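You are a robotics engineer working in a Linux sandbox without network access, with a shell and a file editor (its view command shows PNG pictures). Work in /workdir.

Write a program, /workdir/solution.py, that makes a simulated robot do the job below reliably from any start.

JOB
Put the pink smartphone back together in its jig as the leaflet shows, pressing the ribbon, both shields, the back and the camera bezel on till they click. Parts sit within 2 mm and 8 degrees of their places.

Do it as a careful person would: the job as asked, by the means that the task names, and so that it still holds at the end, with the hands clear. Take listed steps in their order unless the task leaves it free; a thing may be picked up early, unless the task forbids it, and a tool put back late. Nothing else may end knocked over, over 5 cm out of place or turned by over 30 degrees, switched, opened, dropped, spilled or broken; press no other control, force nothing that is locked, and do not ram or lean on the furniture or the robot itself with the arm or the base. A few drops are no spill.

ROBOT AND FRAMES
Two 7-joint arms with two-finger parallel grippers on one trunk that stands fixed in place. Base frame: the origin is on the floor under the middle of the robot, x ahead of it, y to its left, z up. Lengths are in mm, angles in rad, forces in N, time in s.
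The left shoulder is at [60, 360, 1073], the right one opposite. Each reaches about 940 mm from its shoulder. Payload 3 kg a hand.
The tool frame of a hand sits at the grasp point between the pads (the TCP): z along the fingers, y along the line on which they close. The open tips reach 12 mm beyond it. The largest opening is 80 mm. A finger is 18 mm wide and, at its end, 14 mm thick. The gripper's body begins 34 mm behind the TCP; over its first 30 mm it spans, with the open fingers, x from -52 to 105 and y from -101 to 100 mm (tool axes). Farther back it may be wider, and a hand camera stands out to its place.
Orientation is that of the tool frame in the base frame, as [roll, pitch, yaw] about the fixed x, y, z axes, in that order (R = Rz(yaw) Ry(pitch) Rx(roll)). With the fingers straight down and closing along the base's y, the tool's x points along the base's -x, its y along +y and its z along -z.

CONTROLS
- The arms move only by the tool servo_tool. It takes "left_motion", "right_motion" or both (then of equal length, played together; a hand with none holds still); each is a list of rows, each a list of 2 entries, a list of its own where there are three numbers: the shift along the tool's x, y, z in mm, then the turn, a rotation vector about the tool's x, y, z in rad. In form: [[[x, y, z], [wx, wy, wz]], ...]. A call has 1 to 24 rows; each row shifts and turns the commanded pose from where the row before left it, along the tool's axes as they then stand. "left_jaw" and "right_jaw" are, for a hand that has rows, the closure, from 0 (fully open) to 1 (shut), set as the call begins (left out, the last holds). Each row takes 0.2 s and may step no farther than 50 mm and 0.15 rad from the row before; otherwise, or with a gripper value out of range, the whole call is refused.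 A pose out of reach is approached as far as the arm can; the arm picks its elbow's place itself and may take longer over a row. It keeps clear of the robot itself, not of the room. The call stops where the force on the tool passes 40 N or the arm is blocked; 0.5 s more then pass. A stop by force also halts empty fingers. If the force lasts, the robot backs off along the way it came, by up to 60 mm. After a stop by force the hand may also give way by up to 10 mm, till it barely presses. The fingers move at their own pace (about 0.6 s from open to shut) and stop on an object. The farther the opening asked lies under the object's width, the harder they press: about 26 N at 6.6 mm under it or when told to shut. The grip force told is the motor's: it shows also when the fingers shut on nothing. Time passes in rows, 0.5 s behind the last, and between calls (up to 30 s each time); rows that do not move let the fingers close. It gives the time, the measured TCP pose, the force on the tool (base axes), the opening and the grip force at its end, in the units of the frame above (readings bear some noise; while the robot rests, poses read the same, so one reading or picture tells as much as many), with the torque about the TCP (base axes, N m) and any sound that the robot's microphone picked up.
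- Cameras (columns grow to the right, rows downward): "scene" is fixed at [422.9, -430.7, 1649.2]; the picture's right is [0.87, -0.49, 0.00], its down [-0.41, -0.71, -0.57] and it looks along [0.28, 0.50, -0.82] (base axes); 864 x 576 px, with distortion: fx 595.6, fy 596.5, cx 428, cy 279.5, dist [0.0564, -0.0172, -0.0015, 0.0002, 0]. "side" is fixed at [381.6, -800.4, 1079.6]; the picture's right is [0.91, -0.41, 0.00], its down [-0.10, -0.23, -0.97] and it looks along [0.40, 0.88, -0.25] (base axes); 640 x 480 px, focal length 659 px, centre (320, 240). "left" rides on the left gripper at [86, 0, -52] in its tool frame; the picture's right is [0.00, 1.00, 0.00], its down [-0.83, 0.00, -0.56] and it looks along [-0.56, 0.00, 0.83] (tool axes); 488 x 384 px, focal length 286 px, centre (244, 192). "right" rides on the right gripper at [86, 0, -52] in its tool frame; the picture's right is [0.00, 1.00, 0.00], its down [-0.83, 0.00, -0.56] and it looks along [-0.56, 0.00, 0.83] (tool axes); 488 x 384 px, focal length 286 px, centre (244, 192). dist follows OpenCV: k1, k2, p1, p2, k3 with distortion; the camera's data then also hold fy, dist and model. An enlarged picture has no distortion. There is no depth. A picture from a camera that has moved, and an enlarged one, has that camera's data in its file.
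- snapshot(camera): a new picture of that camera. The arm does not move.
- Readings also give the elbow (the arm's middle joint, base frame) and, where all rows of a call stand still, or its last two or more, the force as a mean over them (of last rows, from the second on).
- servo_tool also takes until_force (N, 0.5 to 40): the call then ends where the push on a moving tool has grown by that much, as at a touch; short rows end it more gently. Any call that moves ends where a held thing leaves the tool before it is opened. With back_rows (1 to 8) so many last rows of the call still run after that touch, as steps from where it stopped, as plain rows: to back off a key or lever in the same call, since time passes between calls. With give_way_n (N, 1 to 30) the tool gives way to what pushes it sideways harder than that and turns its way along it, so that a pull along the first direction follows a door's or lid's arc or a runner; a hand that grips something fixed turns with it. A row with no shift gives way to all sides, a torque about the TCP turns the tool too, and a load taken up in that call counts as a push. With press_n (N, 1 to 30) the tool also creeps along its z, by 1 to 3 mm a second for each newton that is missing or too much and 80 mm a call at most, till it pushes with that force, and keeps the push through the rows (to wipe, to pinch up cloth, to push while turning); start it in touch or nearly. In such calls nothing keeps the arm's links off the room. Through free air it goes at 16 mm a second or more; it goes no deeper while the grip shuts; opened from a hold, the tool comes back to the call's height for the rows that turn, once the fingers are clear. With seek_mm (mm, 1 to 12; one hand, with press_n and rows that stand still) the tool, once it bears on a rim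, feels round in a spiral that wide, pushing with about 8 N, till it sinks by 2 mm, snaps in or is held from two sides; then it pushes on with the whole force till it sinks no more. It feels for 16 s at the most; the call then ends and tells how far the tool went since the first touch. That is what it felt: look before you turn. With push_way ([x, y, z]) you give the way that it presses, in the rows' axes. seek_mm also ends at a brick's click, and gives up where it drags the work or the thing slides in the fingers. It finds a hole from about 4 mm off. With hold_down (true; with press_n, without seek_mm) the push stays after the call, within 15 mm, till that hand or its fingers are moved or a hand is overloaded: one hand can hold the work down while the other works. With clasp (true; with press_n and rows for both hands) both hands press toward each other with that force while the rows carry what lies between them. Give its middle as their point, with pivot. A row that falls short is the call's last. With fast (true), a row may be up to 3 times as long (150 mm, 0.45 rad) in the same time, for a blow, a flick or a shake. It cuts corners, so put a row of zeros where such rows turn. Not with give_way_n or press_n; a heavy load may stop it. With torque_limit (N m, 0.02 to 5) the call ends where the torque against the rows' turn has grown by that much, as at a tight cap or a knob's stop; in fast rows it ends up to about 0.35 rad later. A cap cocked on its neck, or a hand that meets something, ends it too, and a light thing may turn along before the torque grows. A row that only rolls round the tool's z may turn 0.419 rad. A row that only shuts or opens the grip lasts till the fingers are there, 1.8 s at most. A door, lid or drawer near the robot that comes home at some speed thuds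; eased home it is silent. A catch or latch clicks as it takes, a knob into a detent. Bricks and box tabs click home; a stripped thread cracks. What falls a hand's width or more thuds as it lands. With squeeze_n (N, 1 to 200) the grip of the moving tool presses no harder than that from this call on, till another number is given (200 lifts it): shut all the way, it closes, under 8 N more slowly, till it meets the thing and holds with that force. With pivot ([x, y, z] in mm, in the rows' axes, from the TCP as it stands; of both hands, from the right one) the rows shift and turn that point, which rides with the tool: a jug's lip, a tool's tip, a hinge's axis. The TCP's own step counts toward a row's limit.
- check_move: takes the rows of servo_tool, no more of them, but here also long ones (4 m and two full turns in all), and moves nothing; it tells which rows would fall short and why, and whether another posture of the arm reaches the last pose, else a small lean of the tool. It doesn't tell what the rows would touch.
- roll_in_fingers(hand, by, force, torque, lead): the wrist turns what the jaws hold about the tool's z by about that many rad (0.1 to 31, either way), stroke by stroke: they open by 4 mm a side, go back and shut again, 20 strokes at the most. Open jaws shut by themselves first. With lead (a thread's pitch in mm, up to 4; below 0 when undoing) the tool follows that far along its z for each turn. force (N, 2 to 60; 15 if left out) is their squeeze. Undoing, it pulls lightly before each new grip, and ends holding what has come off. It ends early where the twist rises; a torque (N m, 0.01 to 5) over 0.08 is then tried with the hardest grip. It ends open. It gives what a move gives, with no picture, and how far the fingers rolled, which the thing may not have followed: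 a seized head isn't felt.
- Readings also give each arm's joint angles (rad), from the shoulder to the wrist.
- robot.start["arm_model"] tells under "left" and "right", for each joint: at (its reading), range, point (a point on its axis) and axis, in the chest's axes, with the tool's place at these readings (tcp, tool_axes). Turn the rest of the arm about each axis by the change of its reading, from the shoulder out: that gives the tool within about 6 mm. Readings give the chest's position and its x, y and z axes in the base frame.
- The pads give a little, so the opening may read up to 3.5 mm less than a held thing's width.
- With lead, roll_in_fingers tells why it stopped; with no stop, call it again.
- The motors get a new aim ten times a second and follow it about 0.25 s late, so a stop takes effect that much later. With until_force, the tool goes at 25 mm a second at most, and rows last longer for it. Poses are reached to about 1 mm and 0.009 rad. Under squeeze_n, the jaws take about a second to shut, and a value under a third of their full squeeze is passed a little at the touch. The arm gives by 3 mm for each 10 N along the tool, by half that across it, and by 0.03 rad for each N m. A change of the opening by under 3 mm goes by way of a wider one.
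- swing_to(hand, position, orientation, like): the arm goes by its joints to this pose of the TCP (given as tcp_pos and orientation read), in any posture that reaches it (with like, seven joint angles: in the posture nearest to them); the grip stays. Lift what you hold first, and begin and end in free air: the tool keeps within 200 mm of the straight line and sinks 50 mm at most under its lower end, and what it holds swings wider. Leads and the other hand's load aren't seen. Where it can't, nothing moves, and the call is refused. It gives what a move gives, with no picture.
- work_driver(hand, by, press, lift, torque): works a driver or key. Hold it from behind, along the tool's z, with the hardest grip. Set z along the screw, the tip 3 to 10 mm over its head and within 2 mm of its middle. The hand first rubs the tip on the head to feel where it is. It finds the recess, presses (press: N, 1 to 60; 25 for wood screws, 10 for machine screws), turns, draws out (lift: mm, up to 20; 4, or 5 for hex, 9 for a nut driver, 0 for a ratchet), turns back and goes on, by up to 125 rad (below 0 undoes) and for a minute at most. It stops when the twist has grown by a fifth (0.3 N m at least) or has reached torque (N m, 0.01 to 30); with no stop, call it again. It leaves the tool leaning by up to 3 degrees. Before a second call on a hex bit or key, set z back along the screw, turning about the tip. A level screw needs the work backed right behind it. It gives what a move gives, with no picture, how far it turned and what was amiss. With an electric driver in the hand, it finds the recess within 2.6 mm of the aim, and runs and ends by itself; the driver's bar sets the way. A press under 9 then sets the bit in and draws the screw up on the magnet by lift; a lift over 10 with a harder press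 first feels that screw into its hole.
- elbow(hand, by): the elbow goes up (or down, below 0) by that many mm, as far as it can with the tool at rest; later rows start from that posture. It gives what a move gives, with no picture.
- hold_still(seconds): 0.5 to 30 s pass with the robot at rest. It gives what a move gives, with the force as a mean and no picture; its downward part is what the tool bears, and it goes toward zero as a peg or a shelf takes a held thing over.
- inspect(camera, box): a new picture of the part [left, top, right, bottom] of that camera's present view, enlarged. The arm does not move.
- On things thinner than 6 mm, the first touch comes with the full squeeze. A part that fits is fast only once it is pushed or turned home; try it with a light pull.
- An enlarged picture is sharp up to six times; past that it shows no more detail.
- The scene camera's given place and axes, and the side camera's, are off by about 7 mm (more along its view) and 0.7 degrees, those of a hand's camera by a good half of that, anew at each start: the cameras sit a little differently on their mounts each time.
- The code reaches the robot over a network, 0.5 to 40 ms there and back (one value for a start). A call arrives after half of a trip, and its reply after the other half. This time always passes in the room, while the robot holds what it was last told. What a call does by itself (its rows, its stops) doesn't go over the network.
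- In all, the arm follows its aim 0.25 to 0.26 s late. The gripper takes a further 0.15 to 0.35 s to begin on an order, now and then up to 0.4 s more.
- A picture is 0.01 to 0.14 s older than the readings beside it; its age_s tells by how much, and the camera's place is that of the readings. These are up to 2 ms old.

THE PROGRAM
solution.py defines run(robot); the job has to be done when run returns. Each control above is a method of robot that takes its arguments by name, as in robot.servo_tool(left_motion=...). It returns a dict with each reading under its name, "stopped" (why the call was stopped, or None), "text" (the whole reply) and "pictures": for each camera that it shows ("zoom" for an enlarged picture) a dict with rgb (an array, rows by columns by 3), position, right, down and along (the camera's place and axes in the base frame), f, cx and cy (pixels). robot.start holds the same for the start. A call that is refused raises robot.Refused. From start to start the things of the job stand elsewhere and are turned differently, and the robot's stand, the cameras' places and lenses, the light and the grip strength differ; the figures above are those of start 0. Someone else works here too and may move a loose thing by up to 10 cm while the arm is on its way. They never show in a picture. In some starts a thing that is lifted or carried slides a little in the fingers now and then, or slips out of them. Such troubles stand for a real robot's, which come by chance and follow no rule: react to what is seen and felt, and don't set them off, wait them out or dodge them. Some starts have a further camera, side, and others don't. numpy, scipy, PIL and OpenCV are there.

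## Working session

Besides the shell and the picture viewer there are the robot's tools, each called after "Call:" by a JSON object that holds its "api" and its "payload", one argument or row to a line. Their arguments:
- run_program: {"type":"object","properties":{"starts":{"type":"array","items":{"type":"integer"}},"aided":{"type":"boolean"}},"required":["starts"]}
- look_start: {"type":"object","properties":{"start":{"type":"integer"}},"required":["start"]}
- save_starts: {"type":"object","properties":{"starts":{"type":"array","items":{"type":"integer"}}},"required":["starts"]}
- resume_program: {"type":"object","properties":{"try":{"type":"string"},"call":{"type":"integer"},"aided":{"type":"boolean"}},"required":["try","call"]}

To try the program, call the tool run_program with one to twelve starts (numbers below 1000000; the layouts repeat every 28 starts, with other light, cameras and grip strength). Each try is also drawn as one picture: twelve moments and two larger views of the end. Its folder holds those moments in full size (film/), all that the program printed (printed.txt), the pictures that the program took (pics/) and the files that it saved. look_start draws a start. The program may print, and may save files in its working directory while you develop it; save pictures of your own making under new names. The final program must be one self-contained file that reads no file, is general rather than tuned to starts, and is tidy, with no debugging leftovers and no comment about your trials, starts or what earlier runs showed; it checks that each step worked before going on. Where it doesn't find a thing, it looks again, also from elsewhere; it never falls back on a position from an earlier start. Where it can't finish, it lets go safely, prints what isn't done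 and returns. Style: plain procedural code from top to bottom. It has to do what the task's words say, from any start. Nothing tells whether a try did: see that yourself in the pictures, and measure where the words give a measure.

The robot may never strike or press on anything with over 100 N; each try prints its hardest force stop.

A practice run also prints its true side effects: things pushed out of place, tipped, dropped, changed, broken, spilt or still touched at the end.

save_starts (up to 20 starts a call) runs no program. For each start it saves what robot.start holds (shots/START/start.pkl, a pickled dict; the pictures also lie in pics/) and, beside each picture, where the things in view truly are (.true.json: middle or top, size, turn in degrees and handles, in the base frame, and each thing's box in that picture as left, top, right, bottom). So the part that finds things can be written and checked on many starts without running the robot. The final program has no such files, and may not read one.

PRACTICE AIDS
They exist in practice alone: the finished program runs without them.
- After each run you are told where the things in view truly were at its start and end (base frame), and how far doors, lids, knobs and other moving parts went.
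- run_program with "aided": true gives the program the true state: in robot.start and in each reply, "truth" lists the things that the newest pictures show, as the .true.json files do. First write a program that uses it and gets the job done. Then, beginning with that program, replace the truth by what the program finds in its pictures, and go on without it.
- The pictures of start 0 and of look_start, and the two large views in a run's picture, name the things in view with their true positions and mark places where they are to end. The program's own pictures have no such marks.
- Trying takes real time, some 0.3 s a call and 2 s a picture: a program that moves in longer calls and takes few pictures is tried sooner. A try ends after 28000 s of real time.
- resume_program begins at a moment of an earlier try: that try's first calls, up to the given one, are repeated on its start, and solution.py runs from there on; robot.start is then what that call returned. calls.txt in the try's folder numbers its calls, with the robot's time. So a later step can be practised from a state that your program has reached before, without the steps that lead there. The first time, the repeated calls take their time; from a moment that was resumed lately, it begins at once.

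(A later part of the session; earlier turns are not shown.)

View /workdir/runs/076_start105/ab.png

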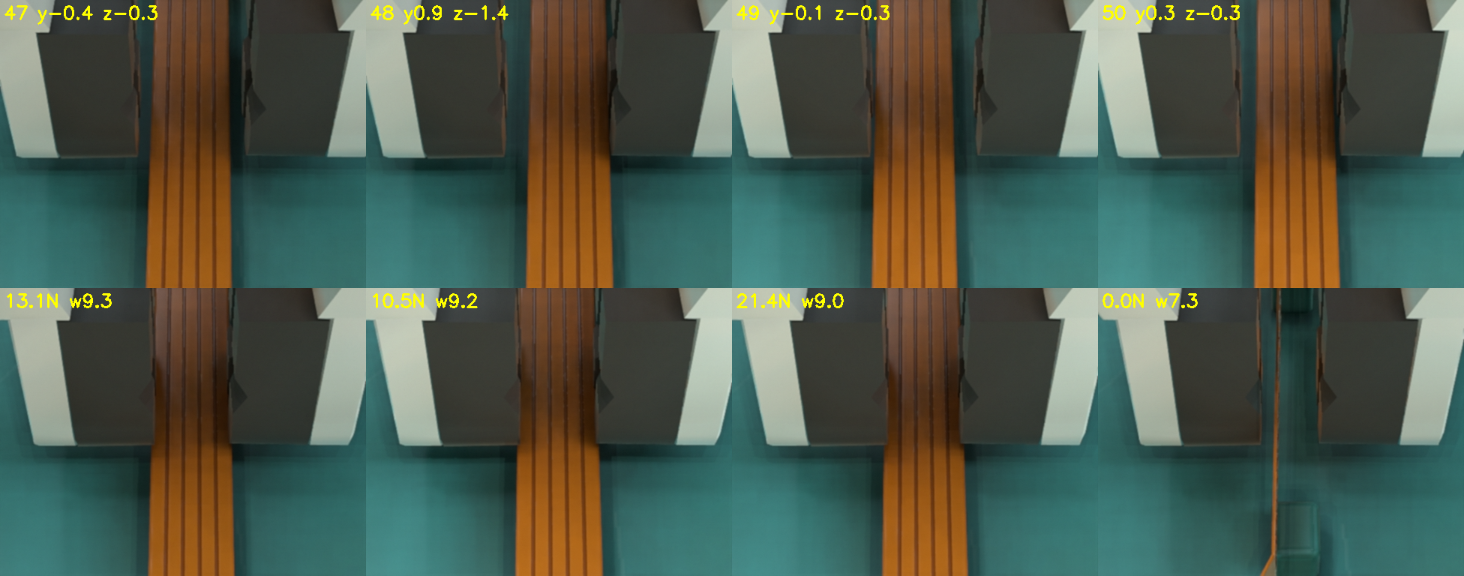

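```bash
cd /workdir && ls && cat build.sh && wc -l f/*.py && cat f/1data.py
```

```text
__pycache__
an1.py
an2.py
an3.py
an4.py
an5.py
an6.py
an7.py
ba.py
ba2.py
ba3.py
bak
build.sh
cal12.npy
cal12.py
cal12b.py
cal12n.npy
cal8.npy
e1.py
e2.py
e3.py
e4.py
e50.py
e51.py
e52.py
e53.py
ed.py
f
f_036
f_044
final.py
lay.py
lay2.py
layouts.pkl
lg.sh
lib0.py
mkres.py
mkx.sh
mont.py
nud.py
o1.py
o1.txt
o2.py
o2.txt
off.py
pics
pm.py
pm2.py
runs
shots
solution.py
src
start0
stats.py
t1.py
t10.py
t11.py
t12.py
t13.py
t14.py
t15.py
t16.py
t17.py
t18.py
t19.py
t2.py
t20.py
t21.py
t22.py
t23.py
t24.py
t25.py
t26.py
t27.py
t28.py
t29.py
t3.py
t30.py
t31.py
t32.py
t33.py
t34.py
t35.py
t4.py
t5.py
t6.py
t7.py
t8.py
t9.py
v
#!/bin/bash
cd /workdir; cat f/1data.py f/2move.py f/3see.py f/4job.py > final.py
if [ "$1" = final ]; then cp final.py solution.py; else cat final.py f/9dev.py $1 > solution.py; fi
python3 -m py_compile solution.py && wc -l final.py
   68 f/1data.py
  154 f/2move.py
  251 f/3see.py
  597 f/4job.py
  107 f/9dev.py
    5 f/r14.py
    5 f/r16.py
    5 f/r90.py
    5 f/r92.py
   20 f/x1.py
   21 f/x2.py
   27 f/x3.py
   22 f/x4.py
   20 f/xa.py
   22 f/xb.py
   15 f/xc.py
   33 f/xd.py
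   27 f/xd_body.py
   10 f/xe.py
    5 f/xe_body.py
    3 f/xf.py
   21 f/xg.py
   11 f/xh.py
   27 f/xi.py
 1481 total
import cv2
import numpy as np
from numpy.linalg import inv, norm
from scipy.optimize import least_squares
from scipy.spatial.transform import Rotation

# ---------------------------------------------------------------- the kit
# A thing's frame has its origin in the middle of its underside (the chassis: of its deck), x towards
# the phone's top and z up.
# Each part, in the leaflet's order: length, width, height, its place in the chassis' frame, the
# height of the fingertips over its underside, and in how many turns it looks the same.
PARTS = {'logic board': (30, 40, 2.3, (37.5, -8, -2), -.4, 1),
         'gold camera': (10, 10, 5.2, (42, 21, -2), 1.3, 4),
         'silver camera': (12, 12, 5.2, (57, 21, -2), 1.3, 4),
         'earpiece': (7, 14, 3.2, (60.5, -1, -2), .6, 2),
         'black camera': (8, 8, 3.9, (60, -20, -2), .6, 4),
         'socket board': (16, 26, 2.3, (-56, 2, -2), -.4, 1),
         'loudspeaker': (17, 14, 3.7, (-55.5, -20.5, -2), .8, 2),
         'coin motor': (10, 10, 3.4, (-56, 23, -2), -.45, 360),
         'battery': (62, 56, 3.6, (-12, 0, -2), .6, 1),
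         'ribbon': (85, 10, .6, (-12.5, 0, 2.3), -1, 2),
         'lower shield': (20, 60, 3, (-56, 0, 0), .2, 1),
         'upper shield': (45, 44, 3, (43.4, -8, 0), .2, 1),
         'back': (138, 66, 5, (0, 0, 0), .5, 1),
         'bezel': (31, 17, 2.7, (49.9, 21.1, 3.8), .3, 2)}
CLICKING = ('ribbon', 'lower shield', 'upper shield', 'back', 'bezel')
TABLE, POSTS, DECK = 740, 13, 19  # the table's height; over it the boards' posts and the chassis' deck

# Outlines from above: x, y, length, width (0: a circle), z of the foot, z of the top, contrast,
# corner radius, colour. Contrast is 1 where the inside is darker, -1 where it is lighter, 2 and -2 where
# it is more and less red, 0 where it may be anything, and None where the edge isn't used for measuring.
BLACK, DARK, STEEL, WHITE, GLASS = (18, 18, 22), (50, 50, 55), (160, 160, 162), (215, 215, 215), (22, 26, 45)
GOLD, COPPER, RED, PINK, TEAL = (190, 145, 45), (190, 112, 58), (175, 50, 45), (190, 45, 100), (50, 145, 145)
OUTLINES = {
    'chassis': [(0, 0, 138, 66, 0, 0, None, 9, PINK), (0, 0, 135.05, 63.05, 0, .8, -2, 9, (135, 138, 145))] + [
        (*place[:2], length + .6, (width + .6) * (turns < 360), 0, 0, 1, 1.2, (60, 62, 68))
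        for length, width, _, place, _, turns in PARTS.values() if place[2] < 0] + [
        (37.5, -7.9, 16, 23.6, -2, -2, -1, 1.5, COPPER), (-11.95, 14.56, 47.6, 9.1, -2, -2, -1, 1.5, WHITE),
        (-11.95, -14.72, 47.6, 9.1, -2, -2, -1, 1.5, WHITE)],
    'logic board': [(0, 0, 30, 40, .3, 1.1, 0, 1.5, (40, 78, 145)), (-11.05, 8, 4.5, 9.5, 2.15, 2.15, -1, .6, WHITE),
                    (-11.05, 8, 1.5, 7.45, 2.3, 2.3, 1, .4, DARK), (5, -8, 15.7, 19.7, 2.15, 2.25, 0, 1, STEEL),
                    (7, 11, 11, 11, 1.55, 1.8, 0, 1, DARK), (-9.6, -10, 6.8, 11.7, 1.95, 1.95, 0, 1, COPPER)],
    'socket board': [(0, 0, 15.9, 25.9, .1, 1.05, 0, 1.2, (50, 135, 80)), (4.5, -2, 4.45, 9.45, 2.15, 2.15, -1, .6, WHITE),
                     (4.5, -2, 1.5, 7.45, 2.3, 2.3, 1, .4, DARK), (-3, 8, 2.7, 3.7, 1.95, 1.95, 0, .7, GOLD),
                     (-4.5, -2, 7, 8.5, 2.3, 2.3, None, 1, STEEL)],
    'loudspeaker': [(0, 0, 16.8, 13.8, .45, 2.95, 1, 1.5, DARK), (0, 0, 12.95, 9.7, 3.7, 3.7, -1, 1, COPPER)],
    'silver camera': [(0, 0, 11.8, 11.8, .8, 3.7, 0, 1.2, STEEL), (0, 0, 9.47, 0, 4.4, 5.2, 1, 0, DARK),
                      (0, 0, 6.55, 0, 5.15, 5.15, 0, 0, GLASS)],
    'gold camera': [(0, 0, 9.8, 9.8, .8, 3.7, 0, 1.2, GOLD), (0, 0, 7.48, 0, 4.4, 5.2, 1, 0, DARK),
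                    (0, 0, 5.16, 0, 5.15, 5.15, 0, 0, GLASS)],
    'black camera': [(0, 0, 7.8, 7.8, .2, 2.5, 1, 1.2, DARK), (0, 0, 3.83, 0, 3.87, 3.87, 0, 0, GLASS),
                     (0, 0, 2, 0, 3.9, 3.9, -1, 0, GLASS)],
    'earpiece': [(0, 0, 6.8, 13.8, .4, 2.5, 0, 1.2, RED), (0, 0, 4.15, 10.5, 3.2, 3.2, 0, .8, (150, 140, 135))],
    'coin motor': [(0, 0, 9.8, 0, .2, 3.1, 0, 0, STEEL), (0, 0, 7.17, 0, 3.35, 3.35, 0, 0, (65, 105, 185))],
    'bezel': [(0, 0, 30, 16, 2.66, 2.66, 1, 4.6, BLACK), (7.3, 0, 9.1, 0, 2.72, 2.72, -1, 0, DARK),
              (-7.3, 0, 9.1, 0, 2.72, 2.72, -1, 0, DARK)],
    'battery': [(0, 0, 62, 56, 3.3, 3.4, 0, 2, (180, 180, 182)), (27.8, 0, 6.4, 56, 3.6, 3.6, None, 0, GOLD),
                (-21.2, -11.55, 8.75, 23.05, 3.62, 3.62, -1, 1, STEEL)],
    'ribbon': [(0, 0, 85, 10, .6, .6, 0, 9, COPPER), (39, 0, 6.9, 9.9, -.4, -.4, 0, 1, STEEL),
               (-39, 0, 6.9, 9.9, -.4, -.4, 0, 1, STEEL)],
    'upper shield': [(0, 0, 44.9, 44, 2.85, 2.95, 0, 6.5, STEEL), (-7, 0, 22, 34, 3, 3, 1, 1, DARK),
                     (17.05, 7, 3, 12, 3, 3, 0, .6, RED)],
    'lower shield': [(0, 0, 20, 60, 2.7, 3, 0, 6, (40, 42, 46)), (0, -20.5, 12, 10, 3.3, 3.3, -1, 1, STEEL),
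                     (-6, 7.7, 3.05, 32, 3.25, 3.25, -1, 1.4, GOLD), (0, 22.2, 10, 3, 3.25, 3.25, None, 0, GOLD)],
    'back': [(0, 0, 138, 66, 4.2, 5, 0, 11, PINK), (49.9, 21.1, 28.2, 14.2, 4.8, 4.8, 0, 3.5, (70, 95, 95))]}
# The contrasts of a part's first outlines against its grey pocket, where a dark part's own edge doesn't show.
IN_POCKET = {'logic board': [-2], 'socket board': [-2], 'gold camera': [2], 'earpiece': [2, -2],
             'black camera': [None], 'loudspeaker': [None]}
```

```bash
cd /workdir && cat f/2move.py
```

```text
# The hand camera's frame in the tool frame, as built.
MOUNT = np.array([[0, -.8271, -.562, 86.3], [1, 0, 0, 0], [0, -.562, .8271, -51.9], [0, 0, 0, 1]])
STILL = [[0, 0, 0], [0, 0, 0]]
SIDE = {'left': 1, 'right': -1}

# How far a fit may go from its guess: mm along x, y, z and rad about them.
LYING = (5, 5, .08, .001, .001, .2)
LOOSE = (5, 5, 3, .2, .2, .2)
STEADY = (.3, .3, .08, .001, .001, .003)

now = {}  # what is known of the robot and the job; run() fills it


# ---------------------------------------------------------------- frames
def frame(shift=(0, 0, 0), turn=(0, 0, 0)):
    T = np.eye(4)
    T[:3, :3], T[:3, 3] = Rotation.from_rotvec(turn).as_matrix(), shift
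    return T


def level(x, y, z, yaw=0.0):
    return frame((x, y, z), (0, 0, yaw))


def apart(A, B):
    """Shift and rotation vector that lead from frame A to frame B, in A's axes."""
    D = inv(A) @ B
    return np.r_[D[:3, 3], Rotation.from_matrix(D[:3, :3]).as_rotvec()]


def carry(T, points):
    return np.asarray(points, float) @ T[:3, :3].T + T[:3, 3]


def yaw_of(T):
    return np.arctan2(T[1, 0], T[0, 0])


def raised(T, height):
    return frame((0, 0, height)) @ T


def leaning(lean):
    """Tool frame with the fingers down, leaning along +x, and the camera on that side."""
    return frame(turn=(0, -lean, 0)) @ np.diag([1., -1, -1, 1])


def fingertips(lean):
    """The tool frame when the fingers' lowest edge is at the origin."""
    return leaning(lean) @ frame((9, 0, -12))


# ---------------------------------------------------------------- moving
def tool(hand):
    T, reading = np.eye(4), now['reading']
    T[:3, :3] = Rotation.from_euler('xyz', reading[hand + '_orientation']).as_matrix()
    T[:3, 3] = reading[hand + '_tcp_pos']
    return T


def rows_between(A, B, step, turn=.12):
    d = apart(A, B)
    count = max(1, int(np.ceil(max(norm(d[:3]) / step, norm(d[3:]) / turn))))
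    return [[Rotation.from_rotvec(-d[3:] * i / count).apply(d[:3] / count).tolist(), (d[3:] / count).tolist()]
            for i in range(count)]


def note(reply):
    """Keep a reply's readings, and count the catches that it heard take (a snap) and give (a pop)."""
    now['reading'] = reply
    for sound in ('snap', 'pop'):
        now[sound + 's'] += str(reply.get('heard')).count(sound)
    return reply['stopped']


def play(robot, hand, rows, opening=None, **options):
    """Play the rows. Gives the reason if they were stopped."""
    if opening is not None:
        options[hand + '_jaw'] = float(np.clip(1 - opening / 80, 0, 1))
    for i in range(0, len(rows), 24):
        stopped = note(robot.servo_tool(**{hand + '_motion': rows[i:i + 24]}, **options))
        if stopped:
            return stopped


def move(robot, hand, *poses, step=35, **options):
    rows, at = [], tool(hand)
    for pose in poses:
        rows, at = rows + rows_between(at, pose, step), pose
    return play(robot, hand, rows + [STILL], **options)


def lift(robot, hand, height=25, **options):
    return move(robot, hand, raised(tool(hand), height), step=6, **options)


def overhead(T):
    """The tool frame, raised if need be to where the fingers clear all that is on the table."""
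    return raised(T, max(0, TABLE + DECK + 33 - T[2, 3]))


def travel(robot, hand, pose, **options):
    """Go to the pose over the top of things. Gives the reason if the hand didn't get there."""
    for attempt in range(2):
        unwind(robot, hand, anyway=attempt > 0)
        stopped = move(robot, hand, overhead(tool(hand)), overhead(pose), pose, **options)
        if stopped or max(abs(apart(tool(hand), pose)) / (8, 8, 8, .1, .1, .1)) < 1:
            return stopped
    return 'out of reach'


def reachable(robot, hand, *poses):
    unwind(robot, hand)
    rows = [rows_between(A, B, 1e4, 10)[0] for A, B in zip((tool(hand), *poses), poses)]
    return 'every row is in reach' in robot.check_move(**{hand + '_motion': rows})['text']


def settle(robot, hand, goal, held, reach, within):
    """Bring the frame held, fixed in the hand, to the goal, so that points out to reach (x, y) are within so many mm."""
    for attempt in range(25):
        e = apart(tool(hand) @ held, goal)
        miss = max(abs(e[:2]) + abs(e[5]) * np.array(reach[::-1]))
        if miss < within + .008 * attempt and abs(e[2]) < .6 and max(abs(e[3:])) < .012:
            return None
        e[:3] *= np.where(abs(e[:3]) > 1.2, .9, .6)
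        e[3:] *= abs(e[3:]) > .0052
        pose = tool(hand) @ held @ frame(e[:3], e[3:]) @ inv(held)
        # The joints stick on small steps; a hop frees them.
        hop = [raised(pose, 1.5)] if attempt % 2 and within < .5 else []
        stopped = move(robot, hand, *hop, pose, step=2)
        if stopped:
            return stopped


def downward(hand):
    return (-tool(hand)[2, :3]).tolist()


def park(robot, hand):
    """Put the hand high at its own side, wrist turned so that its camera is on the far side."""
    pose = level(480, 340 * SIDE[hand], 1000) @ leaning(.3)
    if tool(hand)[2, 3] < 880:
        move(robot, hand, overhead(tool(hand)), level(*tool(hand)[:2, 3] - (40, 0), 900) @ leaning(.3))
    note(robot.swing_to(hand=hand, position=pose[:3, 3].tolist(), like=[0, -.3, 0, 2.6, 0, .5, -3.14],
                        orientation=Rotation.from_matrix(pose[:3, :3]).as_euler('xyz').tolist()))


def unwind(robot, hand, anyway=False):
    """Return to the usual posture if the wrist has turned over or wound itself up."""
    angles = now['reading'][hand + '_joint angles']
    if anyway or abs(angles[4]) > 2.5 or angles[6] > 1.5:
        park(robot, hand)
```

```bash
cd /workdir && cat f/3see.py
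```

```text
# ---------------------------------------------------------------- pictures
def look_from(robot, hand, point, yaw, lean, distance, ahead=0.0, **options):
    """Put the hand where its camera has the point ahead rad from its axis, away from the fingers."""
    eye = level(0, 0, 0, yaw) @ leaning(lean) @ now['camera'][hand]
    eye[:3, 3] = np.asarray(point) - distance * eye[:3, :3] @ (0, -np.sin(ahead), np.cos(ahead))
    travel(robot, hand, eye @ inv(now['camera'][hand]), **options)


def look_close(robot, hand, point, lean, size, opening):
    """Look at a thing of this size. Near the shoulder the tool leans less, lest the wrist turn over."""
    most = min(lean, max(.2, (np.hypot(point[0] - 60, point[1] - 360 * SIDE[hand]) - 320) / 1000))
    look_from(robot, hand, point, 0, most, 125 + .6 * size, min(lean - most, .25), opening=opening)


def shoot(robot, hand, point, span):
    """A view: an enlarged picture of the hand's camera, about span mm high round the point."""
    d = carry(inv(tool(hand) @ now['camera'][hand]), point)
    half = np.clip(143 * span / d[2], 32, 192) * np.array([488 / 384, 1])
    middle = np.clip([244, 192] + 286 * d[:2] / d[2], half, [488, 384] - half)
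    box = [int(round(v)) for v in (*(middle - half), *(middle + half))]
    picture = robot.inspect(camera=hand, box=box)['pictures']['zoom']
    # The camera's given place is a second reading of the hand. Average the two, less their steady
    # difference, of which one part is fixed in the room and one lies along the camera's view.
    axes = Rotation.from_matrix(np.array([picture[k] for k in ('right', 'down', 'along')]).T)
    pose, second = tool(hand), frame(picture['position'], axes.as_rotvec()) @ inv(MOUNT)
    gap = np.r_[second[:3, 3] - pose[:3, 3], Rotation.from_matrix(second[:3, :3] @ pose[:3, :3].T).as_rotvec()]
    now['gaps'][hand].append(np.c_[np.eye(6), np.r_[picture['along'], 0, 0, 0], gap])
    terms, gaps = np.hsplit(np.vstack(now['gaps'][hand][-30:]), [7])
    d = (gaps - terms @ np.linalg.lstsq(terms, gaps, rcond=None)[0])[-6:, 0] / 2
    pose[:3, :3], pose[:3, 3] = Rotation.from_rotvec(d[3:]).as_matrix() @ pose[:3, :3], pose[:3, 3] + d[:3]
    pad = now['reading'][hand + '_grip_width'] / 2 - .6
    fingers = [(pose @ frame(turn=(0, 0, side)), low, high) for side in (0, np.pi) for low, high in
               (((-9.6, pad, -9), (9.6, pad + 16, 12.3)), ((-13, pad, -60), (13, pad + 26, -8)))]
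    return {'image': cv2.GaussianBlur(picture['rgb'].astype('f4'), (0, 0), .9), 'tool': pose, 'screens': fingers,
            'eye': pose @ now['camera'][hand], 'f': picture['f'], 'c': np.array([picture['cx'], picture['cy']]) - .5}


def project(view, points):
    d = (points - view['eye'][:3, 3]) @ view['eye'][:3, :3]
    return view['c'] + view['f'] * d[..., :2] / np.maximum(d[..., 2:], 1)


def on_plane(view, pixels, z):
    pixels = np.asarray(pixels, float)
    rays = np.concatenate([(pixels - view['c']) / view['f'], np.ones_like(pixels[..., :1])], -1) @ view['eye'][:3, :3].T
    return view['eye'][:3, 3] + rays * (z - view['eye'][2, 3]) / np.minimum(rays[..., 2:], -.3)


def behind(view, boxes):
    """The view with more screens: boxes (frame, low corner, high corner) that hide what is behind them."""
    return dict(view, screens=view['screens'] + list(boxes))


def screened(view, points):
    hidden = np.zeros(len(points), bool)
    for T, low, high in view['screens']:
        eye = carry(inv(T), view['eye'][:3, 3])
        a, b = ((np.array(corner) - eye) / (carry(inv(T), points) - eye + 1e-9) for corner in (low, high))
        enter, leave = np.minimum(a, b).max(1), np.maximum(a, b).min(1)
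        hidden |= (enter < leave) & (enter < 1) & (leave > 0)
    return hidden


# ---------------------------------------------------------------- finding things by their colours
def tones(image):
    r, g, b = np.log(image + 30).transpose(2, 0, 1)
    return np.dstack([(r + g + b) / 3, 1.5 * (r - g), (r + g) / 2 - b]).astype('f4')


def painted(outlines, scale, ground):
    """The thing as seen from above, at scale pixels a mm, on the ground's colour."""
    length, width = outlines[0][2:4]
    counts = [round((side + 6) * scale) for side in (length, width or length)]
    x, y = np.meshgrid(*[(np.arange(4 * n) - 2 * n + .5) / 4 / scale for n in counts])
    image = np.full((*x.shape, 3), ground, 'f4')
    for u, v, length, width, _, _, _, corner, colour in outlines:
        corner = min(corner / 2, length / 4, width / 4) if width else length / 2
        dx, dy = abs(x - u) - length / 2 + corner, abs(y - v) - (width or length) / 2 + corner
        image[np.hypot(np.maximum(dx, 0), np.maximum(dy, 0)) <= corner + 1e-6] = colour
    return cv2.GaussianBlur(tones(cv2.resize(image, counts, interpolation=cv2.INTER_AREA)), (0, 0), .7)


def likeness(image, pattern):
    """The pattern's correlation with the image at each offset; faint likenesses count for less."""
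    pattern = pattern - pattern.mean((0, 1))
    power, (rows, columns) = (pattern ** 2).sum(), pattern.shape[:2]
    product = sum(cv2.matchTemplate(a, b, cv2.TM_CCORR) for a, b in zip(cv2.split(image), cv2.split(pattern)))
    mean, square = (cv2.blur(a, (columns, rows), anchor=(0, 0))[:len(product), :product.shape[1]] for a in (image, image ** 2))
    spread = np.maximum((square - mean ** 2) @ np.ones(3, 'f4'), 1e-4) * rows * columns
    return product / np.sqrt(spread * power) * np.clip(product / power / .4, 0, 1)


def spot(view, outlines, z, turns, fine=1.0, mat=None):
    """The best few (score, level pose) for a thing with its origin at height z, best first."""
    size, top = max(outlines[0][2:4]), outlines[0][5]
    scale = fine * 4.5 / size ** .45
    rows, columns = view['image'].shape[:2]
    ground = np.median(view['image'][::4, ::4], (0, 1))
    glinting = [(*outline[:-1], WHITE if outline[-1] == GLASS else outline[-1]) for outline in outlines]
    patterns = [painted(looks, scale, mat or ground) for looks in [outlines] + [glinting] * (glinting != outlines)]
    image = cv2.GaussianBlur(view['image'], (0, 0), .5 * view['f'] / (view['eye'][2, 3] - z) / scale)
    grid = np.dstack(np.meshgrid(np.arange(2, columns, 4), np.arange(2, rows, 4)))
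    hidden = screened(view, on_plane(view, grid, z + top).reshape(-1, 3)).reshape(grid.shape[:2])
    image[cv2.resize(hidden.astype('u1'), (columns, rows), interpolation=cv2.INTER_NEAREST) > 0] = ground
    image, plain = tones(image), tones(ground[None, None])[0, 0].tolist()
    corners = on_plane(view, [(0, 0), (columns, 0), (0, rows), (columns, rows)], z + top)
    found, count, sides = [], int(np.ceil(np.pi * size * scale / 2 / turns)), np.array(patterns[0].shape[1::-1])
    for yaw in np.arange(count) * 2 * np.pi / turns / count:
        T = level(0, 0, z + top, yaw)
        reach = carry(inv(T), corners)[:, :2]
        T = T @ frame((*reach.min(0), 0))
        square = np.array([(0, 0), (1, 0), (0, 1), (1, 1)]) * np.maximum((np.ptp(reach, axis=0) * scale).astype(int), sides)
        pixels = project(view, carry(T, np.c_[square / scale, np.zeros(4)]))
        warp = cv2.getPerspectiveTransform(pixels.astype('f4'), square.astype('f4'))
        upright = cv2.warpPerspective(image, warp, square[3].tolist(), borderValue=plain)
        scores = np.max([likeness(upright, pattern) for pattern in patterns], 0)
        for _ in range(3):
            _, score, _, where = cv2.minMaxLoc(scores)
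            found.append((score, T @ frame((*(where + (sides - 1) / 2) / scale, -top))))
            cv2.circle(scores, where, int(size * scale / 2) + 2, 0, -1)
    return distinct(found, size / 2)


def distinct(found, distance):
    kept = []
    for score, T in sorted(found, key=lambda pair: -pair[0]):
        if score > .3 and all(norm(T[:2, 3] - other[:2, 3]) > distance for _, other in kept):
            kept.append((score, T))
    return kept[:5]


# ---------------------------------------------------------------- measuring things by their edges
def contour(view, outlines, T):
    """Points along the outlines as the view sees them: own coordinates, pixels, normals, contrast."""
    found = []
    for x, y, length, width, foot, top, contrast, corner, _ in outlines:
        if contrast is None:
            continue
        if width == 0:
            for a in np.arange(36) * np.pi / 18:
                found.append((x + length / 2 * np.cos(a), y + length / 2 * np.sin(a), foot, top, np.cos(a), np.sin(a), contrast))
            continue
        for nx, ny, side in ((1, 0, width), (-1, 0, width), (0, 1, length), (0, -1, length)):
            run = side - 2 * corner
            for t in np.linspace(-run / 2, run / 2, int(2.5 * np.sqrt(run)) + 1) if run > 0 else ():
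                found.append((x + nx * length / 2 + t * ny, y + ny * width / 2 + t * nx, foot, top, nx, ny, contrast))
    found = np.array(found)
    facing = ((carry(inv(T), view['eye'][:3, 3])[:2] - found[:, :2]) * found[:, 4:6]).sum(1) > 0
    points = np.c_[found[:, :2], np.where(facing, found[:, 2], found[:, 3])]
    pixels = project(view, carry(T, points))
    along = project(view, carry(T, points + .1 * np.c_[-found[:, 5], found[:, 4], 0 * facing])) - pixels
    normals = along[:, ::-1] * [-1, 1] / (norm(along, axis=1, keepdims=True) + 1e-9)
    seen = ((pixels > 6) & (pixels < np.array(view['image'].shape[1::-1]) - 7)).all(1) & ~screened(view, carry(T, points))
    return points[seen], pixels[seen], normals[seen], found[seen, 6]


def steps(change, contrast):
    """How much a change of colour, from inside to outside, is of the kind that the contrast names."""
    lighter, greener = change.sum(-1) / np.sqrt(3), (change[..., 1] - change[..., 0]) / np.sqrt(2)
    return np.where(contrast == 0, norm(change, axis=-1), np.sign(contrast) * np.where(abs(contrast) == 1, lighter, greener))


def edges(view, pixels, normals, contrast, reach):
    """The strongest edge across each contour point: its offset in pixels and its strength."""
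    s = np.arange(-reach - 1.5, reach + 1.6, .5)
    line, across = pixels[:, None] + s[:, None] * normals[:, None], (normals[:, ::-1] * [1, -1])[:, None]
    profile = sum(cv2.remap(view['image'], (line + k * across).astype('f4'), None, cv2.INTER_LINEAR,
                            borderMode=cv2.BORDER_REPLICATE) for k in range(-2, 3)) / 5
    g = steps(profile[:, 4:] - profile[:, :-4], contrast[:, None]) / 2
    a, b, c = g[:, :-2], g[:, 1:-1], g[:, 2:]
    peaks = np.where((b >= a) & (b >= c), b, 0)
    i, k = np.arange(len(g)), np.argmax(peaks * (1 - .5 * (s[3:-3] / reach) ** 2), 1)
    fine = .25 * (a - c)[i, k] / np.minimum((a - 2 * b + c)[i, k], -1e-6)
    return s[3:-3][k] + np.clip(fine, -.5, .5), peaks[i, k]


def search(view, outlines, T, shift, turn):
    """The pose within shift mm and turn rad of T, at its height, at which the outlines best lie on edges."""
    scale = view['f'] / norm(view['eye'][:3, 3] - T[:3, 3])
    gy, gx = np.gradient(cv2.GaussianBlur(view['image'], (0, 0), 1.3)[::2, ::2], axis=(0, 1))
    reach, maps = int(shift * scale / 2) + 1, {}
    for k in range(16):
        c, s = np.cos(k * np.pi / 8), np.sin(k * np.pi / 8)
        sideways = norm(gy * c - gx * s, axis=2)
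        for contrast in {abs(outline[6] or 0) for outline in outlines}:
            strength = np.maximum(steps(gx * c + gy * s, np.array(contrast)) - sideways, 0)
            maps[contrast, k] = np.pad(strength / (strength + 12), reach + 1).astype('f4')
    count = int(np.ceil(turn * min(np.hypot(*outlines[0][2:4]) / 2 * scale, 250) / 3))
    best = (0, T)
    for angle in np.linspace(-turn, turn, 2 * count + 1):
        turned = T @ level(0, 0, 0, angle)
        _, pixels, normals, contrast = contour(view, outlines, turned)
        normals = normals * np.where(contrast < 0, -1, 1)[:, None]
        ways = np.round(np.arctan2(normals[:, 1], normals[:, 0]) * 8 / np.pi).astype(int) % 16
        total = np.zeros((2 * reach + 1, 2 * reach + 1), 'f4')
        for (u, v), k, c in zip(np.round(pixels / 2).astype(int) + 1, ways, contrast):
            total += maps[abs(c), k][v:v + 2 * reach + 1, u:u + 2 * reach + 1]
        _, score, _, where = cv2.minMaxLoc(total / max(len(pixels), 12))
        if score > best[0]:
            ends = on_plane(view, [pixels.mean(0), pixels.mean(0) + 2 * (np.array(where) - reach)], T[2, 3])
            best = (score, frame(ends[1] - ends[0]) @ turned)
    return best[1]


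def refine(views, outlines, T, spread, reaches=(6, 4, 2.5, 2)):
    """Fit the pose to the edges in the views, kept near T by spread. Also gives the share of edges that fit."""
    spread, d, share = np.array(spread, float), np.zeros(6), 0.0
    for reach in reaches:
        found = []
        for view in views:
            points, pixels, normals, contrast = contour(view, outlines, T @ frame(d[:3], d[3:]))
            if len(points) >= 12:
                slopes = [((project(view, carry(T @ frame(e[:3], e[3:]), points)) - pixels) * normals).sum(1) * 1e4
                          for e in d + np.eye(6) / 1e4]
                found.append(np.array([*edges(view, pixels, normals, contrast, reach), *slopes]))
        if not found:
            return T, 0.0
        found = np.hstack(found)
        offset, strength, J, change = found[0], found[1], found[2:].T, np.zeros(6)
        for _ in range(6):
            w = np.clip((strength - 1.5) / 6, 0, 1) / (1 + ((offset - J @ change) / (reach / 4)) ** 2) / 1.5 ** 2
            change = np.linalg.solve(J.T @ (J * w[:, None]) + np.diag(spread ** -2), J.T @ (w * offset) - d / spread ** 2)
        d, share = d + change, np.mean((abs(offset - J @ change) < 1.2) & (strength > 3))
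    return T @ frame(d[:3], d[3:]), share


def closest(fits):
    return max(fits, key=lambda fit: fit[1])


def along_sight(view, T, rise):
    """The pose, moved along the view's line of sight till it is so much higher."""
    ray = T[:3, 3] - view['eye'][:3, 3]
    return frame(ray * rise / ray[2]) @ T


def crossing(views, poses):
    """The first pose, moved to where the views' lines of sight to their poses meet."""
    rays = [T[:3, 3] - view['eye'][:3, 3] for view, T in zip(views, poses)]
    across = [np.eye(3) - np.outer(ray, ray) / (ray @ ray) for ray in rays]
    shift = np.linalg.solve(sum(across) + 1e-3 * np.eye(3), sum(A @ (T - poses[0])[:3, 3] for A, T in zip(across, poses)))
    return frame(shift) @ poses[0]


def measure(views, outlines, guess, shift, turn):
    """A thing's whole pose from two views, and the share of its edges that fit."""
    poses = [search(view, outlines, guess, shift, turn) for view in views]
    higher = [along_sight(views[i], poses[i], rise) for i, rise in ((0, 1), (0, 2), (1, 2))]
    return closest(refine(views, outlines, T, LOOSE, (8, 6, 4, 2.5, 2)) for T in (guess, poses[0], crossing(views, poses), *higher))
```

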